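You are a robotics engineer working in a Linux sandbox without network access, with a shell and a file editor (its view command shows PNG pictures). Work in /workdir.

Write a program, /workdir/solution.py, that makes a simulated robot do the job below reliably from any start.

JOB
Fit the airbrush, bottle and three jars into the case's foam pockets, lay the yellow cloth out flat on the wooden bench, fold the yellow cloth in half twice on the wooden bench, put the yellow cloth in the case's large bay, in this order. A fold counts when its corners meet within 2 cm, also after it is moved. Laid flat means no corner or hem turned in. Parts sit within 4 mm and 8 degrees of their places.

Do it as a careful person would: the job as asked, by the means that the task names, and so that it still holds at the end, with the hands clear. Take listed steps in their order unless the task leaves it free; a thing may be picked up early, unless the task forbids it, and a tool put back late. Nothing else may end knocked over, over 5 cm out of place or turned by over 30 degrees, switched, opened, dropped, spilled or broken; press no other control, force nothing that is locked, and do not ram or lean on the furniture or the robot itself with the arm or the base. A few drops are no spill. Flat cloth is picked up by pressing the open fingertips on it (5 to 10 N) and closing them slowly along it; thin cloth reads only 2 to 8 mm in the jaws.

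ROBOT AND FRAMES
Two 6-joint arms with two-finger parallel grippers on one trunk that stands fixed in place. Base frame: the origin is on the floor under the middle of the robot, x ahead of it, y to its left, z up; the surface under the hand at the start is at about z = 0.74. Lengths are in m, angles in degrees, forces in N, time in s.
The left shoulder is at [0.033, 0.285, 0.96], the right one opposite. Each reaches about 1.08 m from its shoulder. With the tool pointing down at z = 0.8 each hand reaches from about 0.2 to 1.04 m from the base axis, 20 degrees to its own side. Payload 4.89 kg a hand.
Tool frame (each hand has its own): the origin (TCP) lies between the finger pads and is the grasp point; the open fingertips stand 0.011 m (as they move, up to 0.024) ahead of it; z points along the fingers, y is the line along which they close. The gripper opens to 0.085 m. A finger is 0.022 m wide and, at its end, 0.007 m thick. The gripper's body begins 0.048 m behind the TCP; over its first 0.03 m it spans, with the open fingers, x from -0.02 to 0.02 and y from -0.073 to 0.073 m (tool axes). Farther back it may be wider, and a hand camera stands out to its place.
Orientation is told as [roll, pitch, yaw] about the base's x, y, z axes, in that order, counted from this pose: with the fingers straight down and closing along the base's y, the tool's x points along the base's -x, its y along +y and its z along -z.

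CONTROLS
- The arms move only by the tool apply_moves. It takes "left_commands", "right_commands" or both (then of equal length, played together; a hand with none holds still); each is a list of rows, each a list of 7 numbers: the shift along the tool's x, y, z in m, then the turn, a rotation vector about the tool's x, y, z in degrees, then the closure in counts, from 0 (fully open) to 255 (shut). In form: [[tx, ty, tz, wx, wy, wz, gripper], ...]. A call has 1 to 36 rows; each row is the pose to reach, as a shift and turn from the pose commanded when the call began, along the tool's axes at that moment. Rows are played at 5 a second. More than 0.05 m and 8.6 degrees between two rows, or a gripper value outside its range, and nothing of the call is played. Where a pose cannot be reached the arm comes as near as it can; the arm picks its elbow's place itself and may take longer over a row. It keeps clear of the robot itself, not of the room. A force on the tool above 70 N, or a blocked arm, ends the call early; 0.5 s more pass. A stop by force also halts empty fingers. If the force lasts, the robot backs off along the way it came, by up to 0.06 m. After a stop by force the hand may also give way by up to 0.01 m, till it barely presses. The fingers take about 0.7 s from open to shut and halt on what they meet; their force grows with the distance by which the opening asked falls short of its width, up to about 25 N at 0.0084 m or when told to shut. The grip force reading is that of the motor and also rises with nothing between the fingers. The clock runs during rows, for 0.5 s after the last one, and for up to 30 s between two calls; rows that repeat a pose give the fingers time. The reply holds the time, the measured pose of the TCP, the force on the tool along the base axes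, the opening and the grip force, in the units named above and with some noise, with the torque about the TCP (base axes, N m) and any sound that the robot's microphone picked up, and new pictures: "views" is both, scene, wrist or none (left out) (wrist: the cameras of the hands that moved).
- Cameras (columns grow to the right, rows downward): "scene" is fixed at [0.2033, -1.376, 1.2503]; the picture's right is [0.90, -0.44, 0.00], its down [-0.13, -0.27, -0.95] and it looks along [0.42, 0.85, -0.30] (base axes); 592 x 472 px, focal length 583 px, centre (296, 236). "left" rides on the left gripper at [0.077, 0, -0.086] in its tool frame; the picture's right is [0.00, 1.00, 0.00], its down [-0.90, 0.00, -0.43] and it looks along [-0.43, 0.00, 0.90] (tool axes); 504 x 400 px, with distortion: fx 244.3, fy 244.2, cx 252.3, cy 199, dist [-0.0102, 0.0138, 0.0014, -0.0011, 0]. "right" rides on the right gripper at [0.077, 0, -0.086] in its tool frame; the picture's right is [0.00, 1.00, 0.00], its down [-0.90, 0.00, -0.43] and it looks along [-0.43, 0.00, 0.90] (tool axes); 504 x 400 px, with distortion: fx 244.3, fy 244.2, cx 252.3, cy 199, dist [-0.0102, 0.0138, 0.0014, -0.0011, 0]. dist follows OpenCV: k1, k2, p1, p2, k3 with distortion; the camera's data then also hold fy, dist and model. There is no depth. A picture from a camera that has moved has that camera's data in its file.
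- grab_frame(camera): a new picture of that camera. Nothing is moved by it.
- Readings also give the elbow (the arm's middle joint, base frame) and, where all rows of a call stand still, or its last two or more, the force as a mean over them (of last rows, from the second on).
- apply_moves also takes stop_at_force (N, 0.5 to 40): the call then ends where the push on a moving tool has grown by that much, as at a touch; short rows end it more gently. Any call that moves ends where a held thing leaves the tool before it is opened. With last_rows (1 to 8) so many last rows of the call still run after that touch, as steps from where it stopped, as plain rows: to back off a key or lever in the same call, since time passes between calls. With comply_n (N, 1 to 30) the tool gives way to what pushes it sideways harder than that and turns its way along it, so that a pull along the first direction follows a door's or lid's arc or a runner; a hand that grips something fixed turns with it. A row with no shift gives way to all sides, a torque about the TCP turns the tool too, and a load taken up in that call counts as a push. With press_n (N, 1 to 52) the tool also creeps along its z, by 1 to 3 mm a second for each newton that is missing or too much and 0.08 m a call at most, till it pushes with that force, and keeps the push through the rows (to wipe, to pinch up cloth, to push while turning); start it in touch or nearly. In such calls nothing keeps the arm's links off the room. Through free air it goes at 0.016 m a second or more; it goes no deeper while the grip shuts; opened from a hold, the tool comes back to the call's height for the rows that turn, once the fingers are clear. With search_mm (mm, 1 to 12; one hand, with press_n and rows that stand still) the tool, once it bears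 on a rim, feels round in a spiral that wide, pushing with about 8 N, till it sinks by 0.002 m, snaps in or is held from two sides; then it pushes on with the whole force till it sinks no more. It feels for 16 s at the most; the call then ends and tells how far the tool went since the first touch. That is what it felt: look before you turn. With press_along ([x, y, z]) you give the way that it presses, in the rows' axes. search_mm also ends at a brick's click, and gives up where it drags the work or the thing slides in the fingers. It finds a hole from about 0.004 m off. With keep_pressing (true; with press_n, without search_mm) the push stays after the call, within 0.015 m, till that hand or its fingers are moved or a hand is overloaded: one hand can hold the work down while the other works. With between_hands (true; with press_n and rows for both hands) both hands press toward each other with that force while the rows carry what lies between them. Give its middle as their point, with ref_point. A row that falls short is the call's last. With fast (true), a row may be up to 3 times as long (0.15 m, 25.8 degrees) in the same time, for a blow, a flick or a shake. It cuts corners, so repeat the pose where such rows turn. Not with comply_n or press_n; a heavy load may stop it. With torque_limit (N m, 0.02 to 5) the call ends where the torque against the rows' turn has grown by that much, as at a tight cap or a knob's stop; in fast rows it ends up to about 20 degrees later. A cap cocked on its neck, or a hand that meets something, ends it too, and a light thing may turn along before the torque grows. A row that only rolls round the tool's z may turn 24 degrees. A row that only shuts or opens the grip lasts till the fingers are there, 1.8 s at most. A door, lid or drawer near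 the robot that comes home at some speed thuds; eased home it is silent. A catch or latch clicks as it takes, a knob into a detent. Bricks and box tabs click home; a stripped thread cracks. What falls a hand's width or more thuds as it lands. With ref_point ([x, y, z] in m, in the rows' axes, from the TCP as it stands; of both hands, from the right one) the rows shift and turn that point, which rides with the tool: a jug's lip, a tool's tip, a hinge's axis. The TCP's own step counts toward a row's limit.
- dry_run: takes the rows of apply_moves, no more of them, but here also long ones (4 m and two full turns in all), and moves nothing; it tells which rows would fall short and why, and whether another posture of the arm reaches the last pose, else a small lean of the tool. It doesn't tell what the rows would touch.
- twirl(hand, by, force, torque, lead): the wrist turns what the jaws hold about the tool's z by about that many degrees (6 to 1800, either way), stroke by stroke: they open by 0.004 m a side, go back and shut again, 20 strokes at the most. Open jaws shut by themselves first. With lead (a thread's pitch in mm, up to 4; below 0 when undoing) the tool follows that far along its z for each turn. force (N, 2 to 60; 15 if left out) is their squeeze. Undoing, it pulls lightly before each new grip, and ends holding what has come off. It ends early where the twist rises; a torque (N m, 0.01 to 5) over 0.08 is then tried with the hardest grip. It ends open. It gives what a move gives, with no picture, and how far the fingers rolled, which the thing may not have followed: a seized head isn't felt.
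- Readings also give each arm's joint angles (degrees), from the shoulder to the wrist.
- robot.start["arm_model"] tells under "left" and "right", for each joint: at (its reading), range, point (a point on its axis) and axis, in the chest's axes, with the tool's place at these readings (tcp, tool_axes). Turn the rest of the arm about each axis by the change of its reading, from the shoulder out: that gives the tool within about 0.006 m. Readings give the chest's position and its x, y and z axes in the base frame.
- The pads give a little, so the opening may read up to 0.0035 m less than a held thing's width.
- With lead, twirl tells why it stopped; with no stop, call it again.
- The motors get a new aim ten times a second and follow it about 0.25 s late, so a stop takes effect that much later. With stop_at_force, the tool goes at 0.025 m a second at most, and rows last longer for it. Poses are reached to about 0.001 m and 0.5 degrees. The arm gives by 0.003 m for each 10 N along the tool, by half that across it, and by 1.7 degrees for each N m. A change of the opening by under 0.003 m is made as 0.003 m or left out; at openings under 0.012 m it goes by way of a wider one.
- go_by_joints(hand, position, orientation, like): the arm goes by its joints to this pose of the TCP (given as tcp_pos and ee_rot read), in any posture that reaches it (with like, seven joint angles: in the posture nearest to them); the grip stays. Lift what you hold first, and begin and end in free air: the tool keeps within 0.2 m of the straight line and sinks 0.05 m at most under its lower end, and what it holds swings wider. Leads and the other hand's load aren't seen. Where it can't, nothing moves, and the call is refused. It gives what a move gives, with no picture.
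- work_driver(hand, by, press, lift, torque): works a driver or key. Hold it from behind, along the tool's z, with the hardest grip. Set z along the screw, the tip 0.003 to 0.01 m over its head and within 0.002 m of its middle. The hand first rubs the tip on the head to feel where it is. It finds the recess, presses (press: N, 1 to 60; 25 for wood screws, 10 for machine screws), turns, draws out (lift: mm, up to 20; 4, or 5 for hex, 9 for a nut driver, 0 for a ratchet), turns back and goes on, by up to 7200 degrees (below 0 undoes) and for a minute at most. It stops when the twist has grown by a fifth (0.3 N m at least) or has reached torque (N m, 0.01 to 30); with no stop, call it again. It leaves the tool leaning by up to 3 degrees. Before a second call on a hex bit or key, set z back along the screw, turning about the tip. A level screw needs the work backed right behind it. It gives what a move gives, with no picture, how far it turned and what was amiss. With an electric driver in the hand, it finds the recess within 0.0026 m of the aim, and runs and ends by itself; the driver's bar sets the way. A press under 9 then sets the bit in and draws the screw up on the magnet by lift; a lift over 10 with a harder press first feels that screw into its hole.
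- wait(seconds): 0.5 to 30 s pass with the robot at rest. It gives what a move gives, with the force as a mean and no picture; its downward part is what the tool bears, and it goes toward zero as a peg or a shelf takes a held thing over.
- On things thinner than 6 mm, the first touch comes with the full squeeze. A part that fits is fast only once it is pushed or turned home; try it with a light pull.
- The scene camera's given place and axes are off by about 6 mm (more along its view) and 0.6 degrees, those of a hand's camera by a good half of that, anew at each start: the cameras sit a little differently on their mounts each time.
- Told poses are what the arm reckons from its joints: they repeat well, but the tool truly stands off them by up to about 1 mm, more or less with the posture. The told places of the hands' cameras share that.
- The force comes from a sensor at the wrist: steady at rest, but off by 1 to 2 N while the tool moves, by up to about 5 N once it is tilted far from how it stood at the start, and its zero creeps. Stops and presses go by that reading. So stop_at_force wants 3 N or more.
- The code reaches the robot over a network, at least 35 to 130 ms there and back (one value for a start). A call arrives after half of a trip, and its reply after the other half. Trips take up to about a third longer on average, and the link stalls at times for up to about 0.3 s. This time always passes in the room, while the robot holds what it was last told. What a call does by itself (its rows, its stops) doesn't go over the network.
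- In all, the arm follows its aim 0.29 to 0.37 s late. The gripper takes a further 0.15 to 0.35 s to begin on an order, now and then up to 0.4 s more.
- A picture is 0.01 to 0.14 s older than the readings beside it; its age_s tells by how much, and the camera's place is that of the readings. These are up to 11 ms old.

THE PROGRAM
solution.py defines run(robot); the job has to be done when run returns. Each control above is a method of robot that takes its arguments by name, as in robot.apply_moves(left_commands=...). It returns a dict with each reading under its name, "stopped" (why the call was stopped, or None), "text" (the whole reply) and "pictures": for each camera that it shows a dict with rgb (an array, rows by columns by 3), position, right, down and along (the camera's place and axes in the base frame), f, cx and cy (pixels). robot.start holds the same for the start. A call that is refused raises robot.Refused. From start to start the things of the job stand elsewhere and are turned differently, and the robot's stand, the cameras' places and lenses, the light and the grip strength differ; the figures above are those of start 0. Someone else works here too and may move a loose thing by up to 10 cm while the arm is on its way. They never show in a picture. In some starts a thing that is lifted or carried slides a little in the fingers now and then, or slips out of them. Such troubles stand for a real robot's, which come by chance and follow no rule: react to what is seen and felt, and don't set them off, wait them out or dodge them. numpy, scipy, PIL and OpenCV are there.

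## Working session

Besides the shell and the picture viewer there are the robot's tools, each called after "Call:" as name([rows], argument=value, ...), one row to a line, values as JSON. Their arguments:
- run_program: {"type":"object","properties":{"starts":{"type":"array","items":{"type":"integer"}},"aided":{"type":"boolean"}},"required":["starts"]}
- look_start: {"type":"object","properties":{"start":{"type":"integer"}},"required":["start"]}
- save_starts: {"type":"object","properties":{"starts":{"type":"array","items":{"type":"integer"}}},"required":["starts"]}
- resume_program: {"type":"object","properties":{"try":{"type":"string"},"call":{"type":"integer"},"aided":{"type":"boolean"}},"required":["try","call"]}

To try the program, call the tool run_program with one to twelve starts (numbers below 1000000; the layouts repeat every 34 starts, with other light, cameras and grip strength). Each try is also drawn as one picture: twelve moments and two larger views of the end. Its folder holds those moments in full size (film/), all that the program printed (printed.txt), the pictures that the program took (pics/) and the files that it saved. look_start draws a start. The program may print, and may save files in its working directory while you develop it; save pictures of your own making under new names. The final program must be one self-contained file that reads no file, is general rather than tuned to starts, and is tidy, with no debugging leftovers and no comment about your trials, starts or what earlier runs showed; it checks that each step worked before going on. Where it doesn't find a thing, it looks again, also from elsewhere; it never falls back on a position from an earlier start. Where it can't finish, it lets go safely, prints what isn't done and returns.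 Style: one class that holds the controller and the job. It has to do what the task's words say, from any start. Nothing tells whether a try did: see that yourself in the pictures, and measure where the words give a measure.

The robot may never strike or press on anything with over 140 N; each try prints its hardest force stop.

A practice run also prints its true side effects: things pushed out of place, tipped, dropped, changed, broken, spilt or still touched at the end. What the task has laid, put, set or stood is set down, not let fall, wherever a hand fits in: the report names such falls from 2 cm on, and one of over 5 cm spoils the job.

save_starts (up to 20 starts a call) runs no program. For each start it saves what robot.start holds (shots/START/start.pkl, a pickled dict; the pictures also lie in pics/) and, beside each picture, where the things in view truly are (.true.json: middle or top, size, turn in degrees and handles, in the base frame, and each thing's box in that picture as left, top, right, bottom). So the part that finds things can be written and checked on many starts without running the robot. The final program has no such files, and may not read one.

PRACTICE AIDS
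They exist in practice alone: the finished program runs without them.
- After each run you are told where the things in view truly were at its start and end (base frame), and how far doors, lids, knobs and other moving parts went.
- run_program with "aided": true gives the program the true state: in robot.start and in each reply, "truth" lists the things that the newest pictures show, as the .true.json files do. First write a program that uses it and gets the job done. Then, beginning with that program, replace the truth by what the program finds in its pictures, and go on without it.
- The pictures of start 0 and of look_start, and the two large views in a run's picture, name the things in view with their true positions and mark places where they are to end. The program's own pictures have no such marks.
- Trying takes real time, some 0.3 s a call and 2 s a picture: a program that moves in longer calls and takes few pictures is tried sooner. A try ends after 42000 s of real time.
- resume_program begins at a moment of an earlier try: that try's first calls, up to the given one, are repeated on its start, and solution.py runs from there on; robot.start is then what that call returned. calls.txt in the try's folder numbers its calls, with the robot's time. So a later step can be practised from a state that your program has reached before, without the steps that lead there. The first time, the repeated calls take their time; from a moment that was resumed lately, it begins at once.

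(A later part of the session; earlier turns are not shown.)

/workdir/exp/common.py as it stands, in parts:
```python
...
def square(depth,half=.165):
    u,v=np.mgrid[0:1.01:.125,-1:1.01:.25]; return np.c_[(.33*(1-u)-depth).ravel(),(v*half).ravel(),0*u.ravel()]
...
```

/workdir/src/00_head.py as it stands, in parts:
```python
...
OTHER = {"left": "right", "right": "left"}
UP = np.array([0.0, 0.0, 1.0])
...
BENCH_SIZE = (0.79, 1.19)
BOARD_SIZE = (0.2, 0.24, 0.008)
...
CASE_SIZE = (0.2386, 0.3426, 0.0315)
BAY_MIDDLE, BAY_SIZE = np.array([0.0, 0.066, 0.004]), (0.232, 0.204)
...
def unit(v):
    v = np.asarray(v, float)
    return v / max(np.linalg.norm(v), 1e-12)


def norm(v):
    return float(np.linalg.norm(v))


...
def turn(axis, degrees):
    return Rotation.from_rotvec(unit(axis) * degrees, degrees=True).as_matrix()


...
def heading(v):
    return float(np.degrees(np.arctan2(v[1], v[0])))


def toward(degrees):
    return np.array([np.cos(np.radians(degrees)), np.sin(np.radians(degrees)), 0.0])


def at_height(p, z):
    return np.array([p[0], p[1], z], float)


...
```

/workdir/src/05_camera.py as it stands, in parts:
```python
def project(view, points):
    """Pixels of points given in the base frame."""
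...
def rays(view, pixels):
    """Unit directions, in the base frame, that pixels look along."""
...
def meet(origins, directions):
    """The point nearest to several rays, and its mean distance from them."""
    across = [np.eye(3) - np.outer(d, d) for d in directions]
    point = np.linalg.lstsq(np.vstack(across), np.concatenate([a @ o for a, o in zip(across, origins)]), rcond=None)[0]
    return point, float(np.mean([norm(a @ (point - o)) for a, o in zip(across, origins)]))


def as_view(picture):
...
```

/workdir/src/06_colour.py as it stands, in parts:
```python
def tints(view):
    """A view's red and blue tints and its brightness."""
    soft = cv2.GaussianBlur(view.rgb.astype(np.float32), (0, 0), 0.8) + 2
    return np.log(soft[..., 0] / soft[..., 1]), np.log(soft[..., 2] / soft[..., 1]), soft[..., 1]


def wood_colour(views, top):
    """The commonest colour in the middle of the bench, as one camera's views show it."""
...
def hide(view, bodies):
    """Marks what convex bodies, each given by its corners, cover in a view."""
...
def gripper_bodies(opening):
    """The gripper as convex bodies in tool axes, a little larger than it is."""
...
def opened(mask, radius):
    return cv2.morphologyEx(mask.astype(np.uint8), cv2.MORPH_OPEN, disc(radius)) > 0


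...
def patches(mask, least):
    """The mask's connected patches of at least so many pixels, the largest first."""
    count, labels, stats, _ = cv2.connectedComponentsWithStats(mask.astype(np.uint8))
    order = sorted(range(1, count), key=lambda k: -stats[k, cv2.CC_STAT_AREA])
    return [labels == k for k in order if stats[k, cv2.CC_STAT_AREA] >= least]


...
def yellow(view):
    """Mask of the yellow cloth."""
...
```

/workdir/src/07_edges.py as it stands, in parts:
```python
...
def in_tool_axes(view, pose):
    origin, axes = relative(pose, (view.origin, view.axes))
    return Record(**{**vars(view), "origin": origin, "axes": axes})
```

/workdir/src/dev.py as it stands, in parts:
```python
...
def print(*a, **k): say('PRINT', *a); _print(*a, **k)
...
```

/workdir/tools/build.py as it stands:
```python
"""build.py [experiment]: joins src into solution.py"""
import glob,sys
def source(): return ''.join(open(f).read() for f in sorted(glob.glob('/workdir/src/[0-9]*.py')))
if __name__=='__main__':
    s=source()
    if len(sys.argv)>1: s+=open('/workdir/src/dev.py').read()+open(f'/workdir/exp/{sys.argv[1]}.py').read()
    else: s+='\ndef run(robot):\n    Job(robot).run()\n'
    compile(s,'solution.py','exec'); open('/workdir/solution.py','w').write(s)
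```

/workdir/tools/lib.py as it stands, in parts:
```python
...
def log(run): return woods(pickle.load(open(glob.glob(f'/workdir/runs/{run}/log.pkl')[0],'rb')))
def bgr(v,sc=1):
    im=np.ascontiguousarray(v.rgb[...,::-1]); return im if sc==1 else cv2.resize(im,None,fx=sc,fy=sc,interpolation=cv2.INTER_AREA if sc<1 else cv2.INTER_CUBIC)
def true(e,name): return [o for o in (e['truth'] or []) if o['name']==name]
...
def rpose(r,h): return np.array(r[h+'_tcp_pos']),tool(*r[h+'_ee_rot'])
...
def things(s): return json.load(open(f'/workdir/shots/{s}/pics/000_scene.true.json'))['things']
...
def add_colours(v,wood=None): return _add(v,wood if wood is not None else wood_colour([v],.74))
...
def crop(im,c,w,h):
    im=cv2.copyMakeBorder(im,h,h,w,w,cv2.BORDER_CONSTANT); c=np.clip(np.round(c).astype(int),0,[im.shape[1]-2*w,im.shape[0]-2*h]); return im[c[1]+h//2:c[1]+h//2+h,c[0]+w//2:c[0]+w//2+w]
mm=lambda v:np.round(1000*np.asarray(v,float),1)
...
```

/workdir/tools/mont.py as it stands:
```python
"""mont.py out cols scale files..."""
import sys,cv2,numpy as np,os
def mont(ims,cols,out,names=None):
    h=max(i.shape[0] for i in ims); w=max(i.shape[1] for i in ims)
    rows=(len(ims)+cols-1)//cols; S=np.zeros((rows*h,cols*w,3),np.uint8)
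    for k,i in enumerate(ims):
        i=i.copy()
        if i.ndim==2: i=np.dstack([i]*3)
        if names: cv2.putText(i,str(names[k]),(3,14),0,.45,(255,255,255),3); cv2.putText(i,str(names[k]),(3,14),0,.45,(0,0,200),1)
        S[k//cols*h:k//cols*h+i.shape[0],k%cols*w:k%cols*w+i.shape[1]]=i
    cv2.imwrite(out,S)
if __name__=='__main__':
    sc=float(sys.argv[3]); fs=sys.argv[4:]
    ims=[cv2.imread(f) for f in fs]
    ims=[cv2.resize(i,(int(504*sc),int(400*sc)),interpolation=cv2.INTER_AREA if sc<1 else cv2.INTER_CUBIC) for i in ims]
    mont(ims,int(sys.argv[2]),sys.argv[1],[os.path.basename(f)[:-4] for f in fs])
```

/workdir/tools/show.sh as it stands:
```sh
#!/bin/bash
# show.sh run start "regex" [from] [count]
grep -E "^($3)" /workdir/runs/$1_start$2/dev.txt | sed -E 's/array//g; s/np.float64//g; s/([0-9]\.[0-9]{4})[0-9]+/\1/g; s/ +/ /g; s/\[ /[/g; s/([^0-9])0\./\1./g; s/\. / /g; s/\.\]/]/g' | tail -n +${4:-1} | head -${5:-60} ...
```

View /workdir/v/a.png

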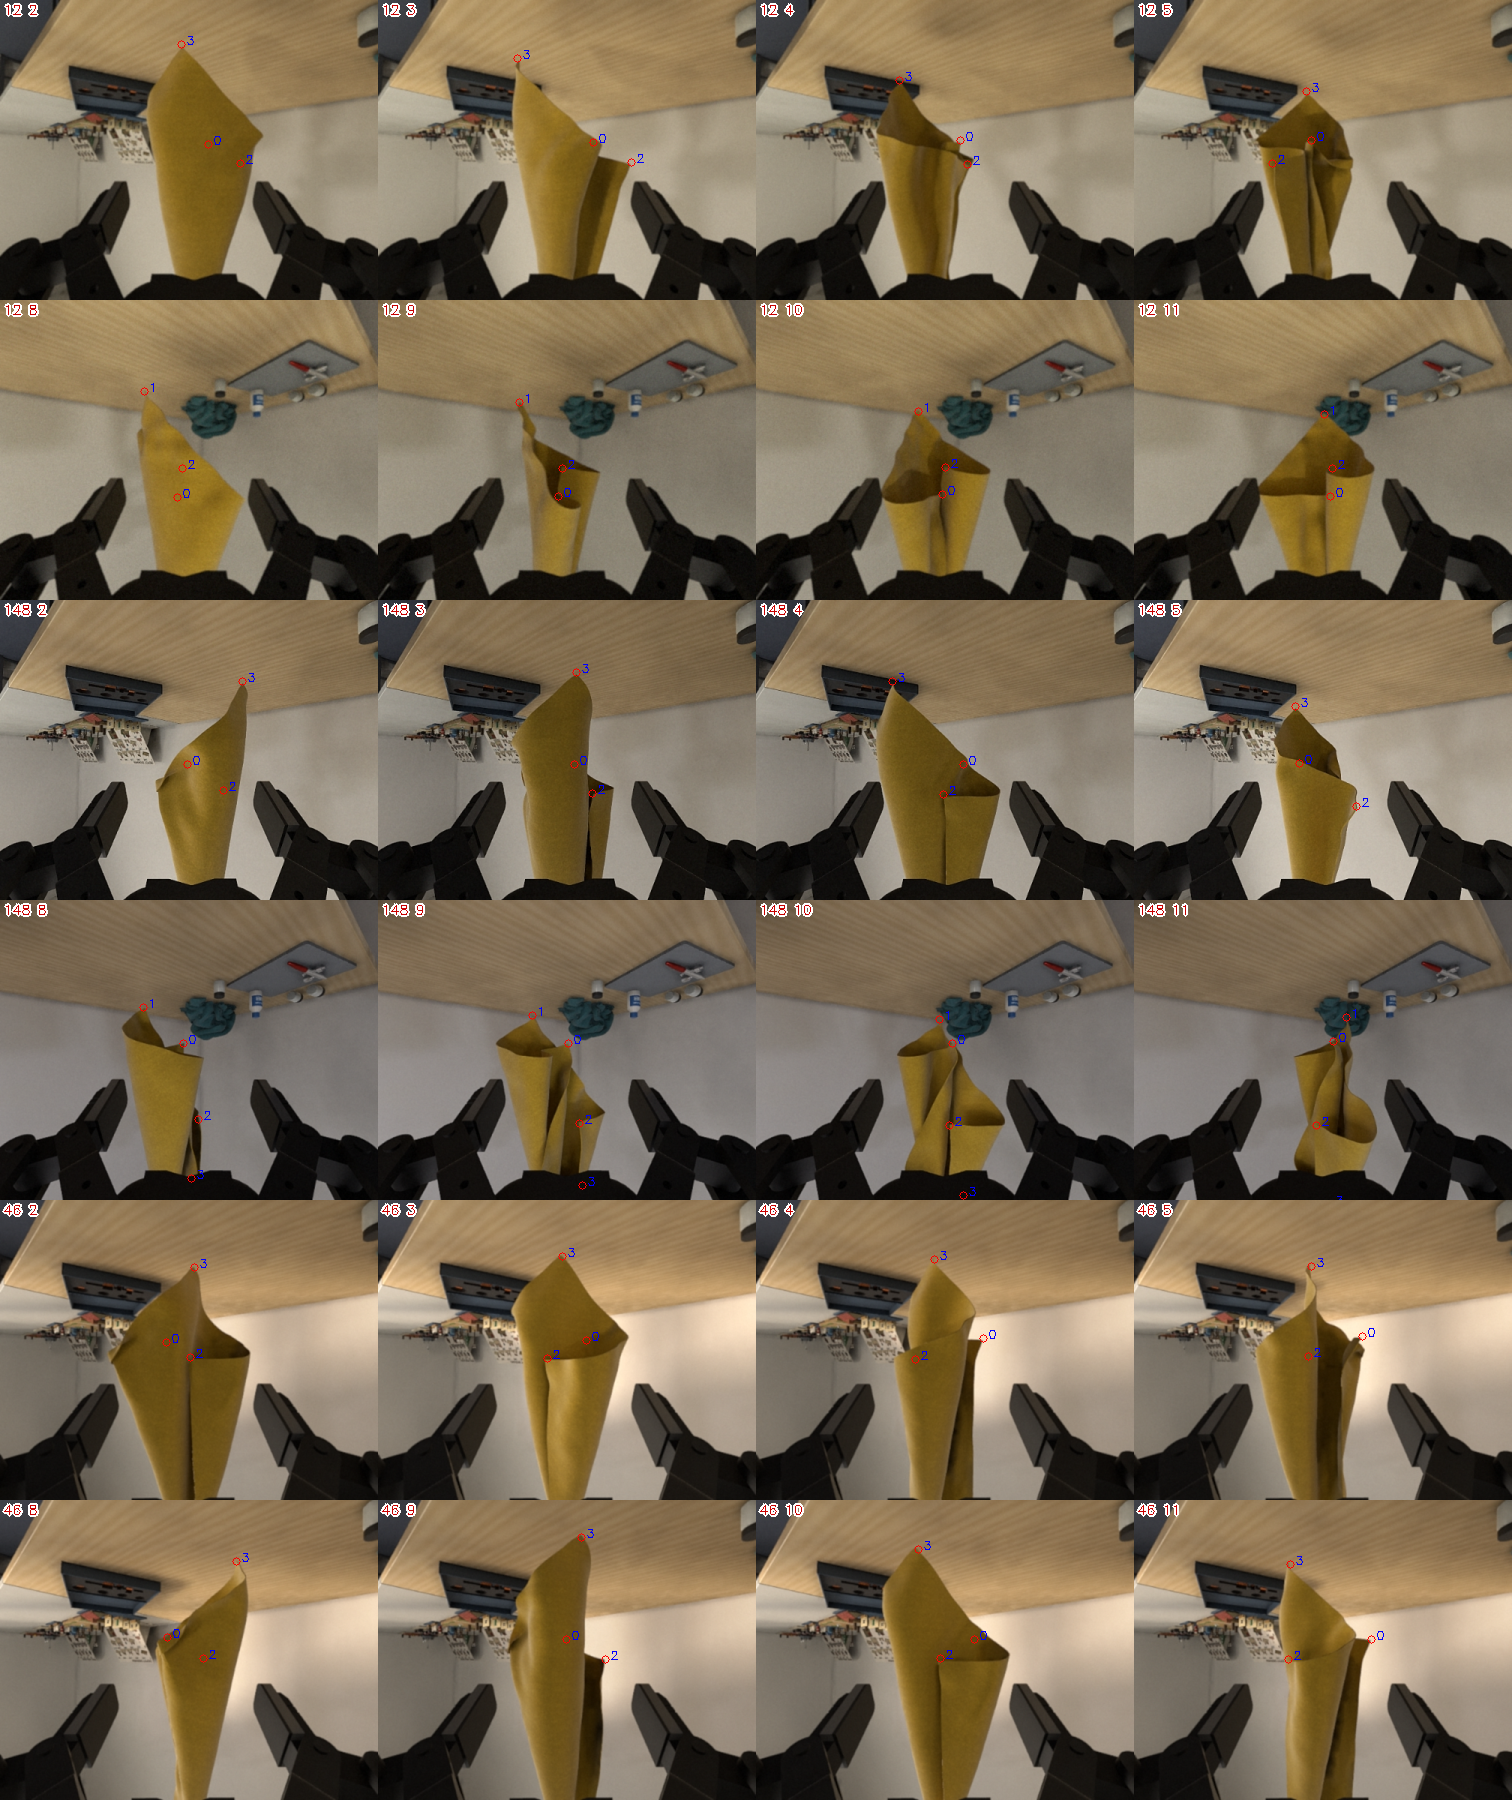

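```bash
cd /workdir; cat >> src/09_shape.py <<'E'
def hanging_tip(views, rise):
    """The lowest corner of hanging cloth, from views all round in axes whose z points down; None where they don't show it.

    Gives its length, the place to take it so far above its tip, and the level direction in which it lies there."""
    masks = [(patches(yellow(view) & view.seen, 1500) or [None])[0] for view in views]
    if any(mask is None for mask in masks):
        return None
    sights = [rays(view, np.argwhere(mask)[:, ::-1]) for view, mask in zip(views, masks)]
    origins = np.array([view.origin for view in views])
    lowest = np.array([unit(d[d[:, 2] > d[:, 2].max() - 0.005].mean(axis=0)) for d in sights])
    misses = lambda p: np.linalg.norm(np.cross(p - origins, lowest), axis=1)
    groups = [list(group) for size in (2, 3, 4) for group in itertools.combinations(range(len(views)), size)]
    tip = min((meet(origins[group], lowest[group])[0] for group in groups), key=lambda p: np.minimum(misses(p), 0.009).sum() + 0.1 * misses(p).sum())
    across, middles, widths = [], [], []
    for origin, d in zip(origins, sights):
        ahead = unit((tip - origin) * [1, 1, 0])
        points = origin + d * ((tip - origin) @ ahead / (d @ ahead))[:, None] - tip
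        across.append(np.cross(UP, ahead))
        band = np.append(points[(np.abs(points[:, 2] + rise) < 0.002) & (np.abs(points @ across[-1]) < 0.06)] @ across[-1], 0)
        middles.append((band.max() + band.min()) / 2)
        widths.append(np.ptp(band))
    x, y, _ = np.transpose(across)
    _, even, odd = np.linalg.lstsq(np.c_[np.ones(len(x)), x * x - y * y, 2 * x * y], np.square(widths), rcond=None)[0]
    return Record(length=tip[2], grip=tip + np.linalg.lstsq(across, middles, rcond=None)[0] - rise * UP,
                  along=toward(heading([even, odd]) / 2), miss=float(np.sort(misses(tip))[-2]))


E
rm -f v/a.png; cat > /tmp/a.py <<'E'
exec(open('/workdir/tools/lib.py').read())
ims=[];names=[]
for r in sorted(glob.glob('/workdir/runs/00[78]_*')):
    L=pickle.load(open(f'{r}/log.pkl','rb')); r=r.split('/')[-1]
    i=0
    while i<len(L)-3:
        E=L[i:i+4]
        if all(e['tag']=='' and e['cam']==E[0]['cam']!='scene' for e in E):
            B=E[0]['cam'];A=OTHER[B]; V=[]
            for e in E:
                v=as_view(e['pic']); p,R=rpose(e['reading'],B); hide(v,[p+b@R.T for b in gripper_bodies(.085)])
                w=Record(**vars(v)); w.seen=v.seen&(tints(v)[1]>np.percentile(tints(v)[1],2)+.35)
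                V.append(v)
            # wood from an overhead view of that camera if any
            O=[e for e in L if e['cam']==B and e['tag'] in('heap','laid')]
            v=as_view((O or E)[0]['pic']); p,R=rpose((O or E)[0]['reading'],B); hide(v,[p+b@R.T for b in gripper_bodies(.085)]); v.seen&=(tints(v)[1]>np.percentile(tints(v)[1],2)+.35)
            W=wood_colour([v],.74)
            V=[in_tool_axes(add_colours(v,W),rpose(e['reading'],A)) for v,e in zip(V,E)]
            t=hanging_tip(V,.026); T=[]
            for e in E:
                C=np.array(true(e,'yellow cloth')[0]['own_corners']); p,R=rpose(e['reading'],A); T.append((C[C[:,2].argmin()]-p)@R)
            T=np.array(T)
            if t is None: print(r,i,None); i+=4; continue
            print(r,i,'true',mm(T.mean(0)),'sd',mm(T.std(0)),'err',mm(t.grip+.026*UP-T.mean(0)),'miss',mm(t.miss),'along',round(heading(t.along)))
            for v in V:
                im=bgr(v); m=yellow(v); im[m^opened(m,0)]=0
                cs=cv2.findContours(m.astype(np.uint8),cv2.RETR_EXTERNAL,cv2.CHAIN_APPROX_NONE)[0]; cv2.drawContours(im,cs,-1,(0,160,0),1)
                a,b,c=np.round(project(v,np.array([t.grip-.025*t.along,t.grip+.025*t.along,t.grip]))).astype(int)
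                cv2.line(im,tuple(a.tolist()),tuple(b.tolist()),(255,0,0),1); cv2.circle(im,tuple(c.tolist()),2,(0,0,255),-1)
                ims.append(crop(im,c,110,100)); names.append(f'{r[2]}.{r[9:]} {i}' if v is V[0] else '')
            i+=4
        else: i+=1
mont(ims[:144],12,'/workdir/v/a.png',names)
E
python3 /tmp/a.py
```

```text
007_start12 2 true [ 76.7  42.5 333.2] sd [2.1 1.3 1.6] err [-2.7 -4.6 -3.8] miss 16.5 along -56
007_start12 8 true [-77.2 -23.1 387.5] sd [2.4 5.5 1.3] err [ 4.2 23.6  2.3] miss 3.1 along 86
007_start16 2 true [125.6  18.3 351.7] sd [ 4.  29.2  2.8] err [-47.3   1.7  13.4] miss 17.5 along 5
007_start16 8 true [-100.3   21.5  407.2] sd [4.8 5.1 1.2] err [20.1 -7.4 -3.7] miss 3.3 along 74
007_start39 2 true [-55.5 -21.7 424.2] sd [4.  5.8 0.8] err [-2.1 -9.8  2.8] miss 12.3 along -76
007_start39 8 true [-77.   -5.4 402.2] sd [4.7 5.2 0.8] err [ 7.4 23.2 -4.6] miss 4.8 along -88
007_start39 14 true [-77.1 -10.1 405.8] sd [ 2.8 17.3  0.9] err [21.  -0.   1.2] miss 10.4 along 60
007_start39 20 true [-71.6 -32.6 409.9] sd [2.9 5.3 1.6] err [-7.5 10.  -4.9] miss 5.7 along -45
007_start46 2 true [ 59.1 -56.6 433.2] sd [14.1 11.5  0.7] err [ 11.9 -11.    1.7] miss 31.9 along 34
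007_start46 8 true [ 64.2 -42.9 435.9] sd [12.  18.3  0.4] err [-5.1 -9.7  3.3] miss 13.0 along -87
007_start5 2 true [-58.2  12.3 402.5] sd [6.4 1.8 0.6] err [ 1.9  6.5 -5.2] miss 13.9 along 36
007_start5 8 true [-64.7 -34.6 407.8] sd [3.1 4.5 0.7] err [ 3.2  5.9 -6. ] miss 3.5 along -58
007_start50 2 true [ 14.9   2.  368.1] sd [1.9 0.7 0.4] err [ 6.1  6.7 -7.5] miss 1.7 along -50
007_start50 8 true [-66.5 -10.2 412.1] sd [2.7 2.6 0.3] err [-0.7 10.7 -1.7] miss 9.6 along 80
008_start114 2 true [ 85.3   4.2 371.1] sd [1.  1.3 0.5] err [-8.6 -1.  -3.8] miss 2.8 along 76
008_start114 8 true [-56.9 -37.6 412.2] sd [11.7 15.5  1.4] err [13.3 16.9 -6.4] miss 27.9 along -48
008_start12 2 true [ 62.1 -57.3 387.4] sd [5.  5.1 0.2] err [-8.2 11.3 -5.7] miss 13.5 along 45
008_start12 8 true [-79.5  -5.1 389.8] sd [1.7 5.5 0.5] err [ 9.4 -1.6 -3.2] miss 1.0 along -83
008_start148 2 true [ 83.5   7.4 385.5] sd [ 7.6 33.1  1.6] err [-10.9  12.8  -2.1] miss 15.4 along 76
008_start148 8 true [-66.3  34.1 375.9] sd [1.7 2.3 0.3] err [-9.8 -4.6 -4.8] miss 8.6 along 14
008_start148 14 true [-5.440e+01  4.000e-01  4.009e+02] sd [2.9 4.1 0.7] err [ 4.  -9.8 -6.7] miss 3.0 along 87
008_start148 20 true [-15.  -54.2 359.5] sd [5.3 1.1 1.1] err [22.5 13.6 -4.2] miss 4.3 along 2
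008_start148 26 true [-75.2 -18.6 411.6] sd [2.1 3.8 0.6] err [12.  -4.1 -5.1] miss 3.7 along 85
008_start38 2 true [-61.7  14.  238.5] sd [2.  6.6 4.2] err [ 4.1 -8.4 -4.3] miss 5.6 along -48
008_start38 8 true [-48.3  27.1 247.7] sd [0.2 1.8 0.9] err [ -4.5 -18.6  -6.7] miss 2.1 along -57
008_start38 14 true [-49.   26.4 249.9] sd [1.1 2.  0.6] err [  0.6 -14.4  -7.4] miss 1.1 along -47
008_start38 20 true [-43.2  25.6 250.8] sd [2.6 1.4 0.4] err [ -7.5 -18.2  -6.5] miss 3.4 along -56
008_start38 26 true [-44.7  26.1 251.9] sd [1.3 0.6 0.3] err [ -0.8 -14.2  -7. ] miss 1.0 along -46
008_start46 2 true [ 16.1   2.9 449. ] sd [9.6 4.6 1.1] err [ 1.1 -9.8  0.4] miss 15.1 along -61
008_start46 8 true [ 59.5 -10.  448.6] sd [10.2 15.3  0.3] err [ -3.6 -12.3  -6.5] miss 19.6 along 79
008_start6 2 true [ 39.9  52.8 438.2] sd [14.6  5.8  2.6] err [ -5.6 -11.2  -8.5] miss 4.6 along -12
008_start6 8 true [-63.9 -36.  397.4] sd [5.8 5.  0.4] err [25.1 -2.5 -2.3] miss 4.8 along -50
008_start80 2 true [ 75.1   6.  370.9] sd [ 4.3 12.6  6.4] err [-5.3  0.3 -2.6] miss 10.9 along 87
008_start80 8 true [-84.7  38.  414. ] sd [1.3 8.8 1. ] err [23.  -0.6 -6. ] miss 1.7 along -87
```

View /workdir/v/a.png

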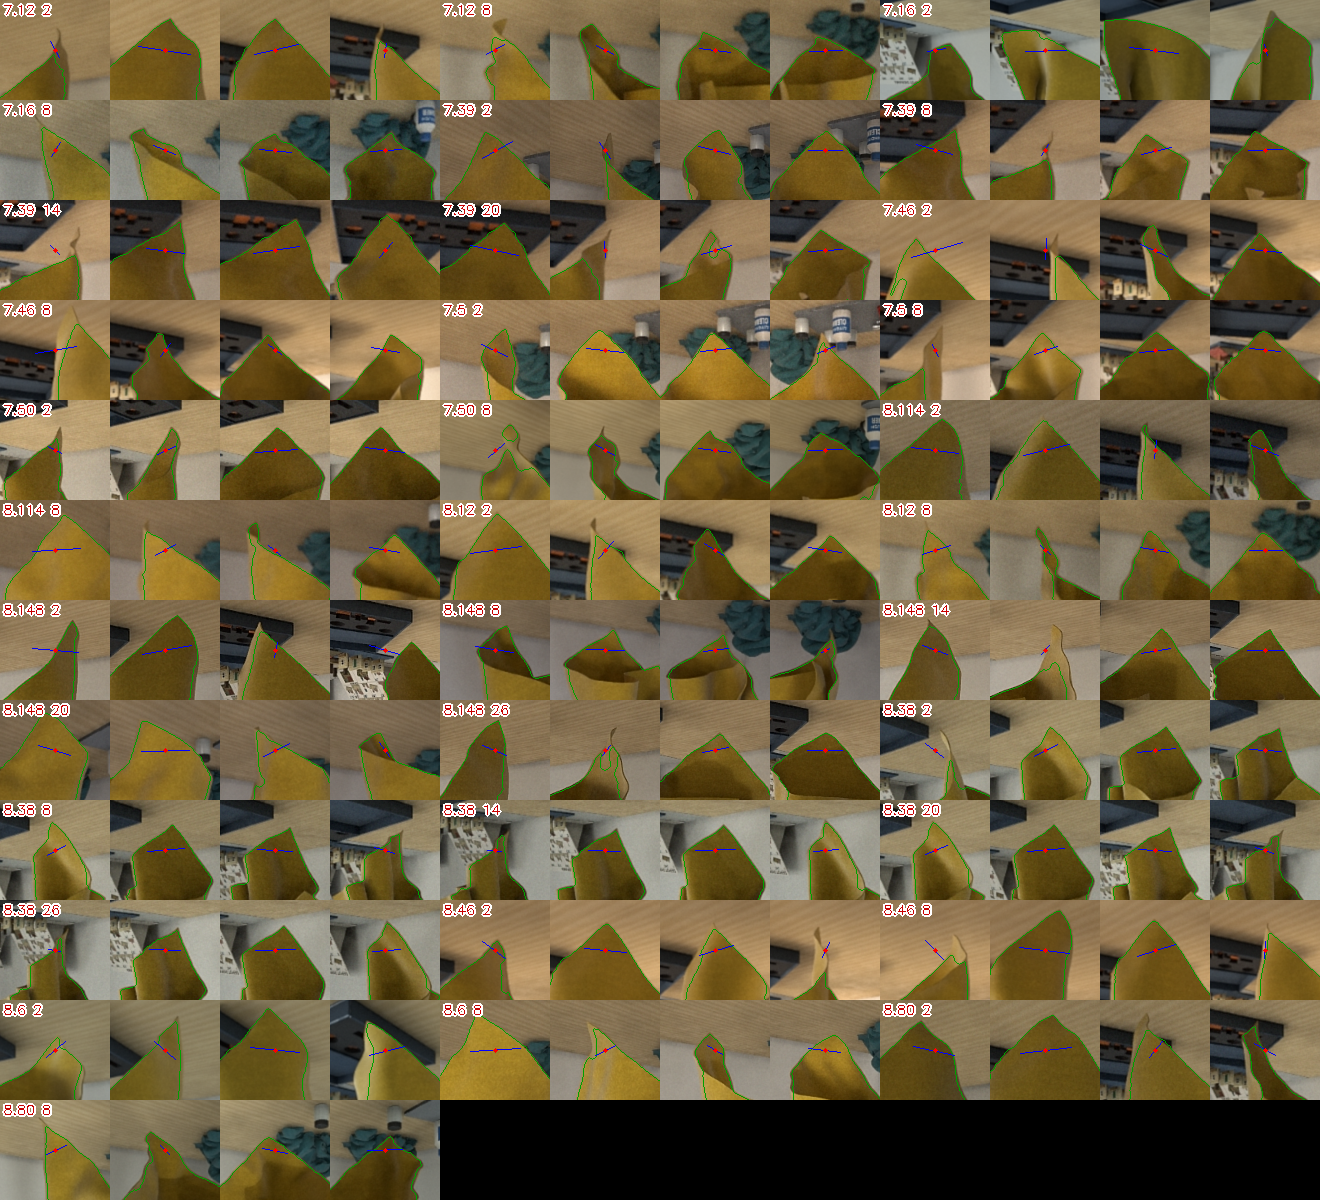

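```bash
cd /workdir; W=200 tools/show.sh 008 38 "AIR|bite|   \[" 6 22; echo; W=150 tools/show.sh 008 12 "AIR|bite|   \[|LAID|PINCH|STRETCH" 1 48
```

```text
bite True .0064
 [21/257] r [.6243, .0649, .9893] [-.1, .1, 105.6] w=.0064 F=[.1, -.4, -.9] lee .093 
 [24/301] r [.5305, .0691, 1.2595] [-.1, .1, 105.6] w=.0064 F=[.0, -.6, -.7] | l [.4206, .207, .968] [.0, -51.9, -51.8] w=.0852 F=[-.1, .8, -.5] lee .038 
 [26/333] r [.5299, .0707, 1.0943] [.0, .1, 105.6] w=.0064 F=[.2, -.4, -.9] lee .170 
 [28/375] r [.5296, .0707, 1.0946] [-.1, -.1, 60.9] w=.0064 F=[.4, -.3, -.1] lee .155 
 [30/412] r [.5296, .0707, 1.0948] [-.2, -.1, 15.9] w=.0064 F=[-.4, .0, -.1] lee .153 
 [33/443] r [.5297, .0706, 1.0954] [.0, .0, -29.3] w=.0064 F=[.1, -.2, -.4] lee .156 
AIR 0 len .2049 .206 true low [-.059 .023 .243] held (1, .032) .0064
 [36/497] r [.5297, .0704, 1.0942] [.1, .0, 55.0] w=.0048 F=[-.2, -.2, -.3] | l [.4349, .2133, .9445] [.1, -56.1, -51.9] w=.0804 F=[.1, .2, -.7] lee .016 left hand out of reach, approached as far as t
 [37/512] l [.4349, .2133, .9445] [.1, -56.1, -51.9] w=.0804 F=[.1, .0, -.8] lee .022 left hand out of reach, approached as far as the arm can: row 1 (row 1: the arm would meet the robot's body; short
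 [40/545] l [.4349, .2133, .9445] [.1, -56.1, -51.9] w=.0 F=[.2, .3, -.9] lee .025 
AIR hold (([-.07 , -.004, .184]), ([-.94 , .342,  ])) False .0 (0, .134) [-.057 -.059 .105]
 [41/578] l [.4349, .2133, .9445] [.1, -56.1, -51.9] w=.0796 F=[.0, .1, -.7] lee .025 
 [42/591] l [.4349, .2133, .9445] [.1, -56.1, -51.9] w=.0796 F=[.1, .3, -.6] lee -1.000 left hand out of reach, approached as far as the arm can: row 1 (row 1: the arm would meet the robot's body; sho
 [44/613] r [.5297, .0704, 1.0942] [.1, .0, 55.0] w=.0048 F=[-.2, -.4, -.3] | l [.4353, .2143, .9442] [.1, -56.1, -51.9] w=.0852 F=[.4, .3, -.3] lee .023 left hand out of reach, approached as far as t
 [45/631] r [.5305, .0706, 1.0848] [.1, .0, 55.0] w=.0048 F=[.1, .3, -.4] lee .163 
 [47/668] r [.5304, .07, 1.0847] [.1, .1, 9.9] w=.0044 F=[-.2, .0, -.3] lee .161 
 [50/713] r [.5304, .0701, 1.0847] [.1, .2, -34.9] w=.0044 F=[.0, -.2, -.7] lee .165 
 [52/761] r [.5303, .0702, 1.0849] [.0, .3, -79.9] w=.0044 F=[.0, .0, -.7] lee .171 
AIR 1 len .1949 .241 true low [-.048 .03 .249] held (1, .03) .0044
 [54/791] r [.5302, .0701, 1.0859] [.0, .3, -80.7] w=.0044 F=[-.1, -.1, -.7] | l [.4353, .2143, .9442] [.1, -56.1, -51.9] w=.0804 F=[.5, .3, -.3] lee .014 left hand out of reach, approached as far as 
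 [54/806] l [.4353, .2143, .9442] [.1, -56.1, -51.9] w=.0804 F=[.4, .3, -.5] lee .010 left hand out of reach, approached as far as the arm can: row 1 (row 1: the arm would meet the robot's body; short

 [2/4] l [.6828, .009, 1.054] [.1, .1, -.2] w=.0852 F=[.1, .5, .5] | r [.4499, -.3795, 1.0204] [.0, .0, 44.9] w=.0852 F=[-.4, .7, .2] lee .177 
 [5/11] l [.4487, .3792, 1.0192] [-.1, -.4, -44.6] w=.0852 F=[-.4, .4, .6] | r [.7242, -.0748, .8228] [-.1, -.3, -69.1] w=.06 F=[-.5, -.4, .7] lee .04
 [7/21] r [.7255, -.0753, .772] [.1, .5, -69.1] w=.0604 F=[-.1, .0, .6] lee .064 
 [17/137] r [.7257, -.0755, .7656] [.1, .6, -69.2] w=.0053 F=[-1.9, .0, 4.8] lee .064 
 [19/162] r [.7255, -.0757, .7876] [.3, .2, -69.2] w=.0029 F=[.2, .1, -.4] lee .061 
bite True .0029
 [21/193] r [.7257, -.0755, .9881] [.2, .2, -69.2] w=.0029 F=[-.2, .2, .1] lee .099 
 [24/226] r [.5914, -.0106, 1.2607] [.0, .3, -69.2] w=.0029 F=[-.2, -.1, -.6] | l [.4512, .1029, .9875] [-.2, -61.8, -39.1] w=.0852 F=[1.3, 4.5, -.4] 
 [26/248] r [.5902, -.01, 1.215] [.0, .3, -69.2] w=.0029 F=[-.7, .4, .4] lee .242 
 [29/284] r [.5903, -.0098, 1.2145] [.0, .2, -24.3] w=.0029 F=[-.7, .5, .0] lee .244 
 [31/314] r [.5902, -.0099, 1.2149] [.4, .0, 21.0] w=.0029 F=[-.1, .3, .0] lee .232 
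 [34/345] r [.5902, -.01, 1.2146] [.4, -.1, 65.9] w=.0029 F=[-.3, .5, -.6] lee .228 
AIR 0 len .3249 .374 true low [.054 -.064 .387] held (1, .023) .0029
 [38/398] r [.5899, -.01, 1.2294] [.0, .0, -169.0] w=.0029 F=[.1, .1, .2] | l [.5412, .1191, .8872] [.8, -70.0, -39.5] w=.0804 F=[1.3, 4.3, -.4] lee .
 [40/422] l [.622, .0543, .8799] [-.7, -70.0, -38.1] w=.0804 F=[1.5, 4.6, -.8] lee .065 
 [51/541] l [.622, .0544, .8799] [-.6, -70.0, -38.6] w=.0019 F=[1.4, 4.8, -.1] lee .065 
AIR hold (([.043, -.056, .349]), ([-.643, -.766,  ])) True .0019 (3, .035) [.035 -.003 .003]
 [55/601] l [.5887, .1549, 1.1194] [.1, .1, -89.9] w=.0019 F=[.2, -.8, .0] | r [.5907, -.1757, 1.1197] [-.5, -.1, 90.3] w=.0029 F=[-.1, 1.3, .4] lee .
 [58/632] r [.5908, -.1756, 1.1196] [-.1, -.4, 90.3] w=.0848 F=[.2, .6, .4] lee .235 
 [61/672] l [.6102, .0097, 1.2605] [.1, .1, -89.8] w=.0019 F=[-.2, .3, -.1] | r [.4697, -.1002, .9875] [-.7, -61.9, 38.5] w=.0848 F=[-3.0, -1.2, -3.2]
 [62/689] l [.6104, .0101, 1.2598] [.1, .1, -89.8] w=.0019 F=[.1, .4, -.2] lee .264 
 [65/728] l [.6104, .01, 1.26] [.2, .1, -45.0] w=.0019 F=[-.1, .3, .0] lee .259 
 [68/768] l [.6104, .0098, 1.2597] [.3, .1, .3] w=.0019 F=[-.2, .5, .0] lee .259 
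 [70/807] l [.6105, .0106, 1.2603] [.1, .0, 45.1] w=.0019 F=[-.3, .2, -.2] lee .270 
AIR 1 len .3949 .381 true low [-.08 -.011 .389] held (3, .036) .0019
 [74/865] l [.6104, .0103, 1.2358] [.0, .0, -62.0] w=.0019 F=[-.2, .4, .2] | r [.5574, -.1139, .8861] [.3, -69.7, 37.7] w=.0796 F=[-3.5, -1.6, -4.4] l
 [76/898] r [.6401, -.049, .8807] [-.7, -70.4, 38.7] w=.0796 F=[-3.7, -1.6, -4.9] lee .032 
 [87/1074] r [.64, -.049, .8807] [-.8, -70.4, 38.7] w=.0019 F=[-3.9, -1.4, -4.9] lee .031 
AIR hold (([-.067, -.003, .356]), ([-.174, -.985,  ])) True .0019 (1, .032) [.031 -.002 .008]
 [90/1145] l [.6103, .1786, 1.1195] [-.1, .0, -89.7] w=.0019 F=[-.1, .2, -.1] | r [.6106, -.1589, 1.1201] [.2, -.2, 90.0] w=.0019 F=[-.5, .2, .4] lee 
 [94/1194] l [.6097, .1882, 1.1198] [-.1, .0, -89.7] w=.0019 F=[-.3, .0, .5] lee .169 
AIR span .3471 [(3, .035), (1, .03)] -.2457
 [98/1249] l [.8249, .157, 1.0144] [-.1, .0, -89.7] w=.0019 F=[-.1, .4, .1] | r [.8261, -.1888, 1.0141] [.2, -.2, 90.0] w=.0019 F=[-.5, .5, .4] lee .1
 [102/1306] l [.5456, .1604, .7796] [.0, .0, -89.7] w=.0019 F=[.2, .3, .5] | r [.5458, -.1889, .7802] [.2, -.2, 90.0] w=.0019 F=[.0, .3, .4] lee .048 
 [104/1326] l [.5244, .1584, .7716] [.0, .0, -89.7] w=.0019 F=[-.1, .2, .7] | r [.5251, -.1884, .7729] [.1, -.2, 90.0] w=.0019 F=[.8, .8, 1.4] lee .04
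 [106/1344] l [.5244, .1585, .7716] [-.1, .0, -90.2] w=.0499 F=[.2, .3, .1] | r [.5251, -.1885, .7715] [.1, -.2, 90.0] w=.0499 F=[.3, .4, -.3] lee .04
 [107/1359] l [.5243, .1585, .8517] [.0, .0, -90.2] w=.0499 F=[-.3, .3, .1] | r [.5245, -.1884, .8515] [.1, -.2, 90.0] w=.0499 F=[-.5, .3, -.2] lee .0
 [110/1369] l [.5979, -.0148, 1.0533] [.1, .1, .2] w=.0848 F=[-.1, .2, .1] | r [.4512, -.38, 1.021] [.0, .3, 45.1] w=.0852 F=[.3, .0, -.1] lee .120 
LAID .5 [.278 .333 .303 .269 .064 .408] [.001 .005 .002 .015]
 [114/1382] l [.7145, .0167, .8242] [.0, .0, 40.1] w=.0449 F=[-.4, .6, .6] | r [.4834, -.1762, .8242] [.0, .0, 39.8] w=.0451 F=[.2, .1, -.2] lee .099 
 [116/1390] l [.7141, .0165, .772] [.0, .0, 40.0] w=.0449 F=[-.4, .3, .3] | r [.4847, -.1769, .7715] [.0, -.1, 39.8] w=.0449 F=[.2, .9, .6] lee .064 
 [119/1421] l [.7011, .0327, .7649] [-.5, -.2, 39.9] w=.0053 F=[1.0, -1.5, 8.4] | r [.471, -.1592, .7656] [-.1, -.4, 40.0] w=.0048 F=[1.1, -1.4, 7.0] 
 [121/1439] l [.7002, .0335, .786] [-.2, -.1, 39.9] w=.0024 F=[-.1, .5, -.1] | r [.4702, -.1597, .7874] [.0, -.3, 40.0] w=.0019 F=[.4, .3, -.6] lee .0
PINCH V 0 (2, 1) [.0024, .0019] [([-.011, -.015, -.035]), ([-.024, .012, -.045])]
 [124/1473] l [.61, .1406, 1.0654] [-.2, -.1, 40.0] w=.0024 F=[-.2, .2, -.1] | r [.3809, -.0518, 1.0653] [.1, -.3, 40.0] w=.0019 F=[-.1, .0, -.7] lee 
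 [127/1493] l [.6162, .1456, 1.0654] [-.2, -.1, 39.9] w=.0024 F=[-.3, .2, .0] lee .141 
STRETCH .2991 .3071 [-.256 -.056 -.036 -.31 ] [.765 -.015 .74 ] 0 .0370
 [130/1518] l [.4151, .138, 1.0644] [.2, .2, 90.2] w=.0024 F=[.4, .5, .3] | r [.4148, -.1675, 1.0637] [-.1, .2, 90.2] w=.0019 F=[-.2, .3, -.3] lee .14
```

```bash
cd /workdir; cat tools/t_space.py; rm -f v/a.png; cat > /tmp/a.py <<'E'
exec(open('/workdir/tools/lib.py').read())
ims=[];names=[]
for s in range(24):
    T=things(s); get=lambda n:[o for o in T if o['name']==n]
    im=np.full((250,330,3),255,np.uint8); px=lambda p:(int(165-p[1]*240),int(300-p[0]*240))
    def box(c,yaw,size,col,th=1):
        P=np.array([(1,1,0),(1,-1,0),(-1,-1,0),(-1,1,0)])*[size[0]/2,size[1]/2,0]@turn(UP,yaw).T+at_height(c,0)
        cv2.polylines(im,[np.array([px(p) for p in P])],True,col,th)
    b=get('wooden bench')[0]['top']; box(b,0,BENCH_SIZE,(0,90,160))
    o=get('airbrush case')[0]; box(o['centre'],o['yaw'],CASE_SIZE,(0,0,0)); box(np.array(o['centre'])+turn(UP,o['yaw'])@[0,.066,0],o['yaw'],BAY_SIZE,(0,150,0))
    o=get('airbrush board')[0]; box(o['centre'],o['yaw'],BOARD_SIZE,(120,120,120))
    cv2.circle(im,px([b[0]+.1,b[1]+.387]),24,(120,120,0),1); cv2.circle(im,px(get('yellow cloth')[0]['centre']),6,(0,200,220),-1)
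    for y in(.42,-.42): cv2.circle(im,px([.06,y]),int(.92*240),(255,180,180),1)
    box([.42+.165,-.52+.0],0,[0,0],(0,0,0)); box([.5,0],0,[0,0],(0,0,0))
    ims.append(im); names.append(s)
mont(ims,5,'/workdir/v/a.png',names)
print(sorted({o['name'] for s in range(24) for o in things(s)}))
E
python3 /tmp/a.py
```

```text
exec(open('/workdir/tools/lib.py').read())
ims=[]
for s in range(24):
    T=json.load(open(f'/workdir/shots/{s}/pics/000_scene.true.json'))['things']; get=lambda n:[o for o in T if o['name']==n]
    b=get('wooden bench')[0]['top']; B=Record(near=b[0]-.395,far=b[0]+.395,left=b[1]+.595,right=b[1]-.595)
    boxes=[box_at(o['centre'],o['yaw'],o['size'],0) for o in (get('airbrush case')[0],get('airbrush board')[0])]+[box_at([b[0]+.115,b[1]+.387],0,[.25,.27],.85)]
    x,y=np.mgrid[.4:.95:.01,-.4:.4:.01]; G=np.c_[x.ravel(),y.ravel()]
    u=np.linspace(-.165,.165,12); O=np.r_[np.c_[u,0*u+.165],np.c_[u,0*u-.165],np.c_[0*u+.165,u],np.c_[0*u-.165,u]]
    res=[]
    for lim in (.84,.9):
      best=(-1,)
      for a in range(-45,46,5):
        R=turn(UP,a)[:2,:2]; P=G[:,None]+O@R.T
        f=np.min([P[...,0]-B.near,B.far-P[...,0],P[...,1]-B.right]+[outside(k,P) for k in boxes],axis=0).min(1)
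        l=np.linalg.norm(G+R@[.145,.145]-[.06,.42],axis=1); r=np.linalg.norm(G+R@[.145,-.145]-[.06,-.42],axis=1)
        f[(l>lim+.03)|(r>lim+.03)]=-1
        if f.max()>best[0]: best=(round(f.max(),3),G[f.argmax()].round(2).tolist(),a)
      res.append(best)
    print(s,round(B.near,2),res)
    im=np.full((240,240,3),255,np.uint8); px=lambda P:np.int32(np.c_[130-P[:,1]*180,250-P[:,0]*200*.9-20])
    rect=lambda m,h,yaw:px(m[:2]+(np.array([[1,1],[1,-1],[-1,-1],[-1,1]])*h)@turn(UP,yaw)[:2,:2].T)
    cv2.polylines(im,[rect(np.array(b),[.395,.595],0)],True,(0,0,0))
    for k,c in zip(boxes,((200,0,0),(120,120,120),(120,160,0))): cv2.fillPoly(im,[rect(k.middle,k.half,k.yaw)],c)
    cv2.polylines(im,[rect(np.array(best[1]),[.165,.165],best[2])],True,(0,160,220),2)
    for p in px(np.array([[.06,.42],[.06,-.42]])): cv2.circle(im,tuple(map(int,p)),4,(0,0,255),-1)
    ims.append(im)
mont(ims,6,'/workdir/v/a.png',list(range(24)))
['airbrush', 'airbrush board', 'airbrush case', "case's large bay", 'cleaner bottle', 'mixing jar', 'teal club t-shirt', 'wooden bench', 'yellow cloth']
```

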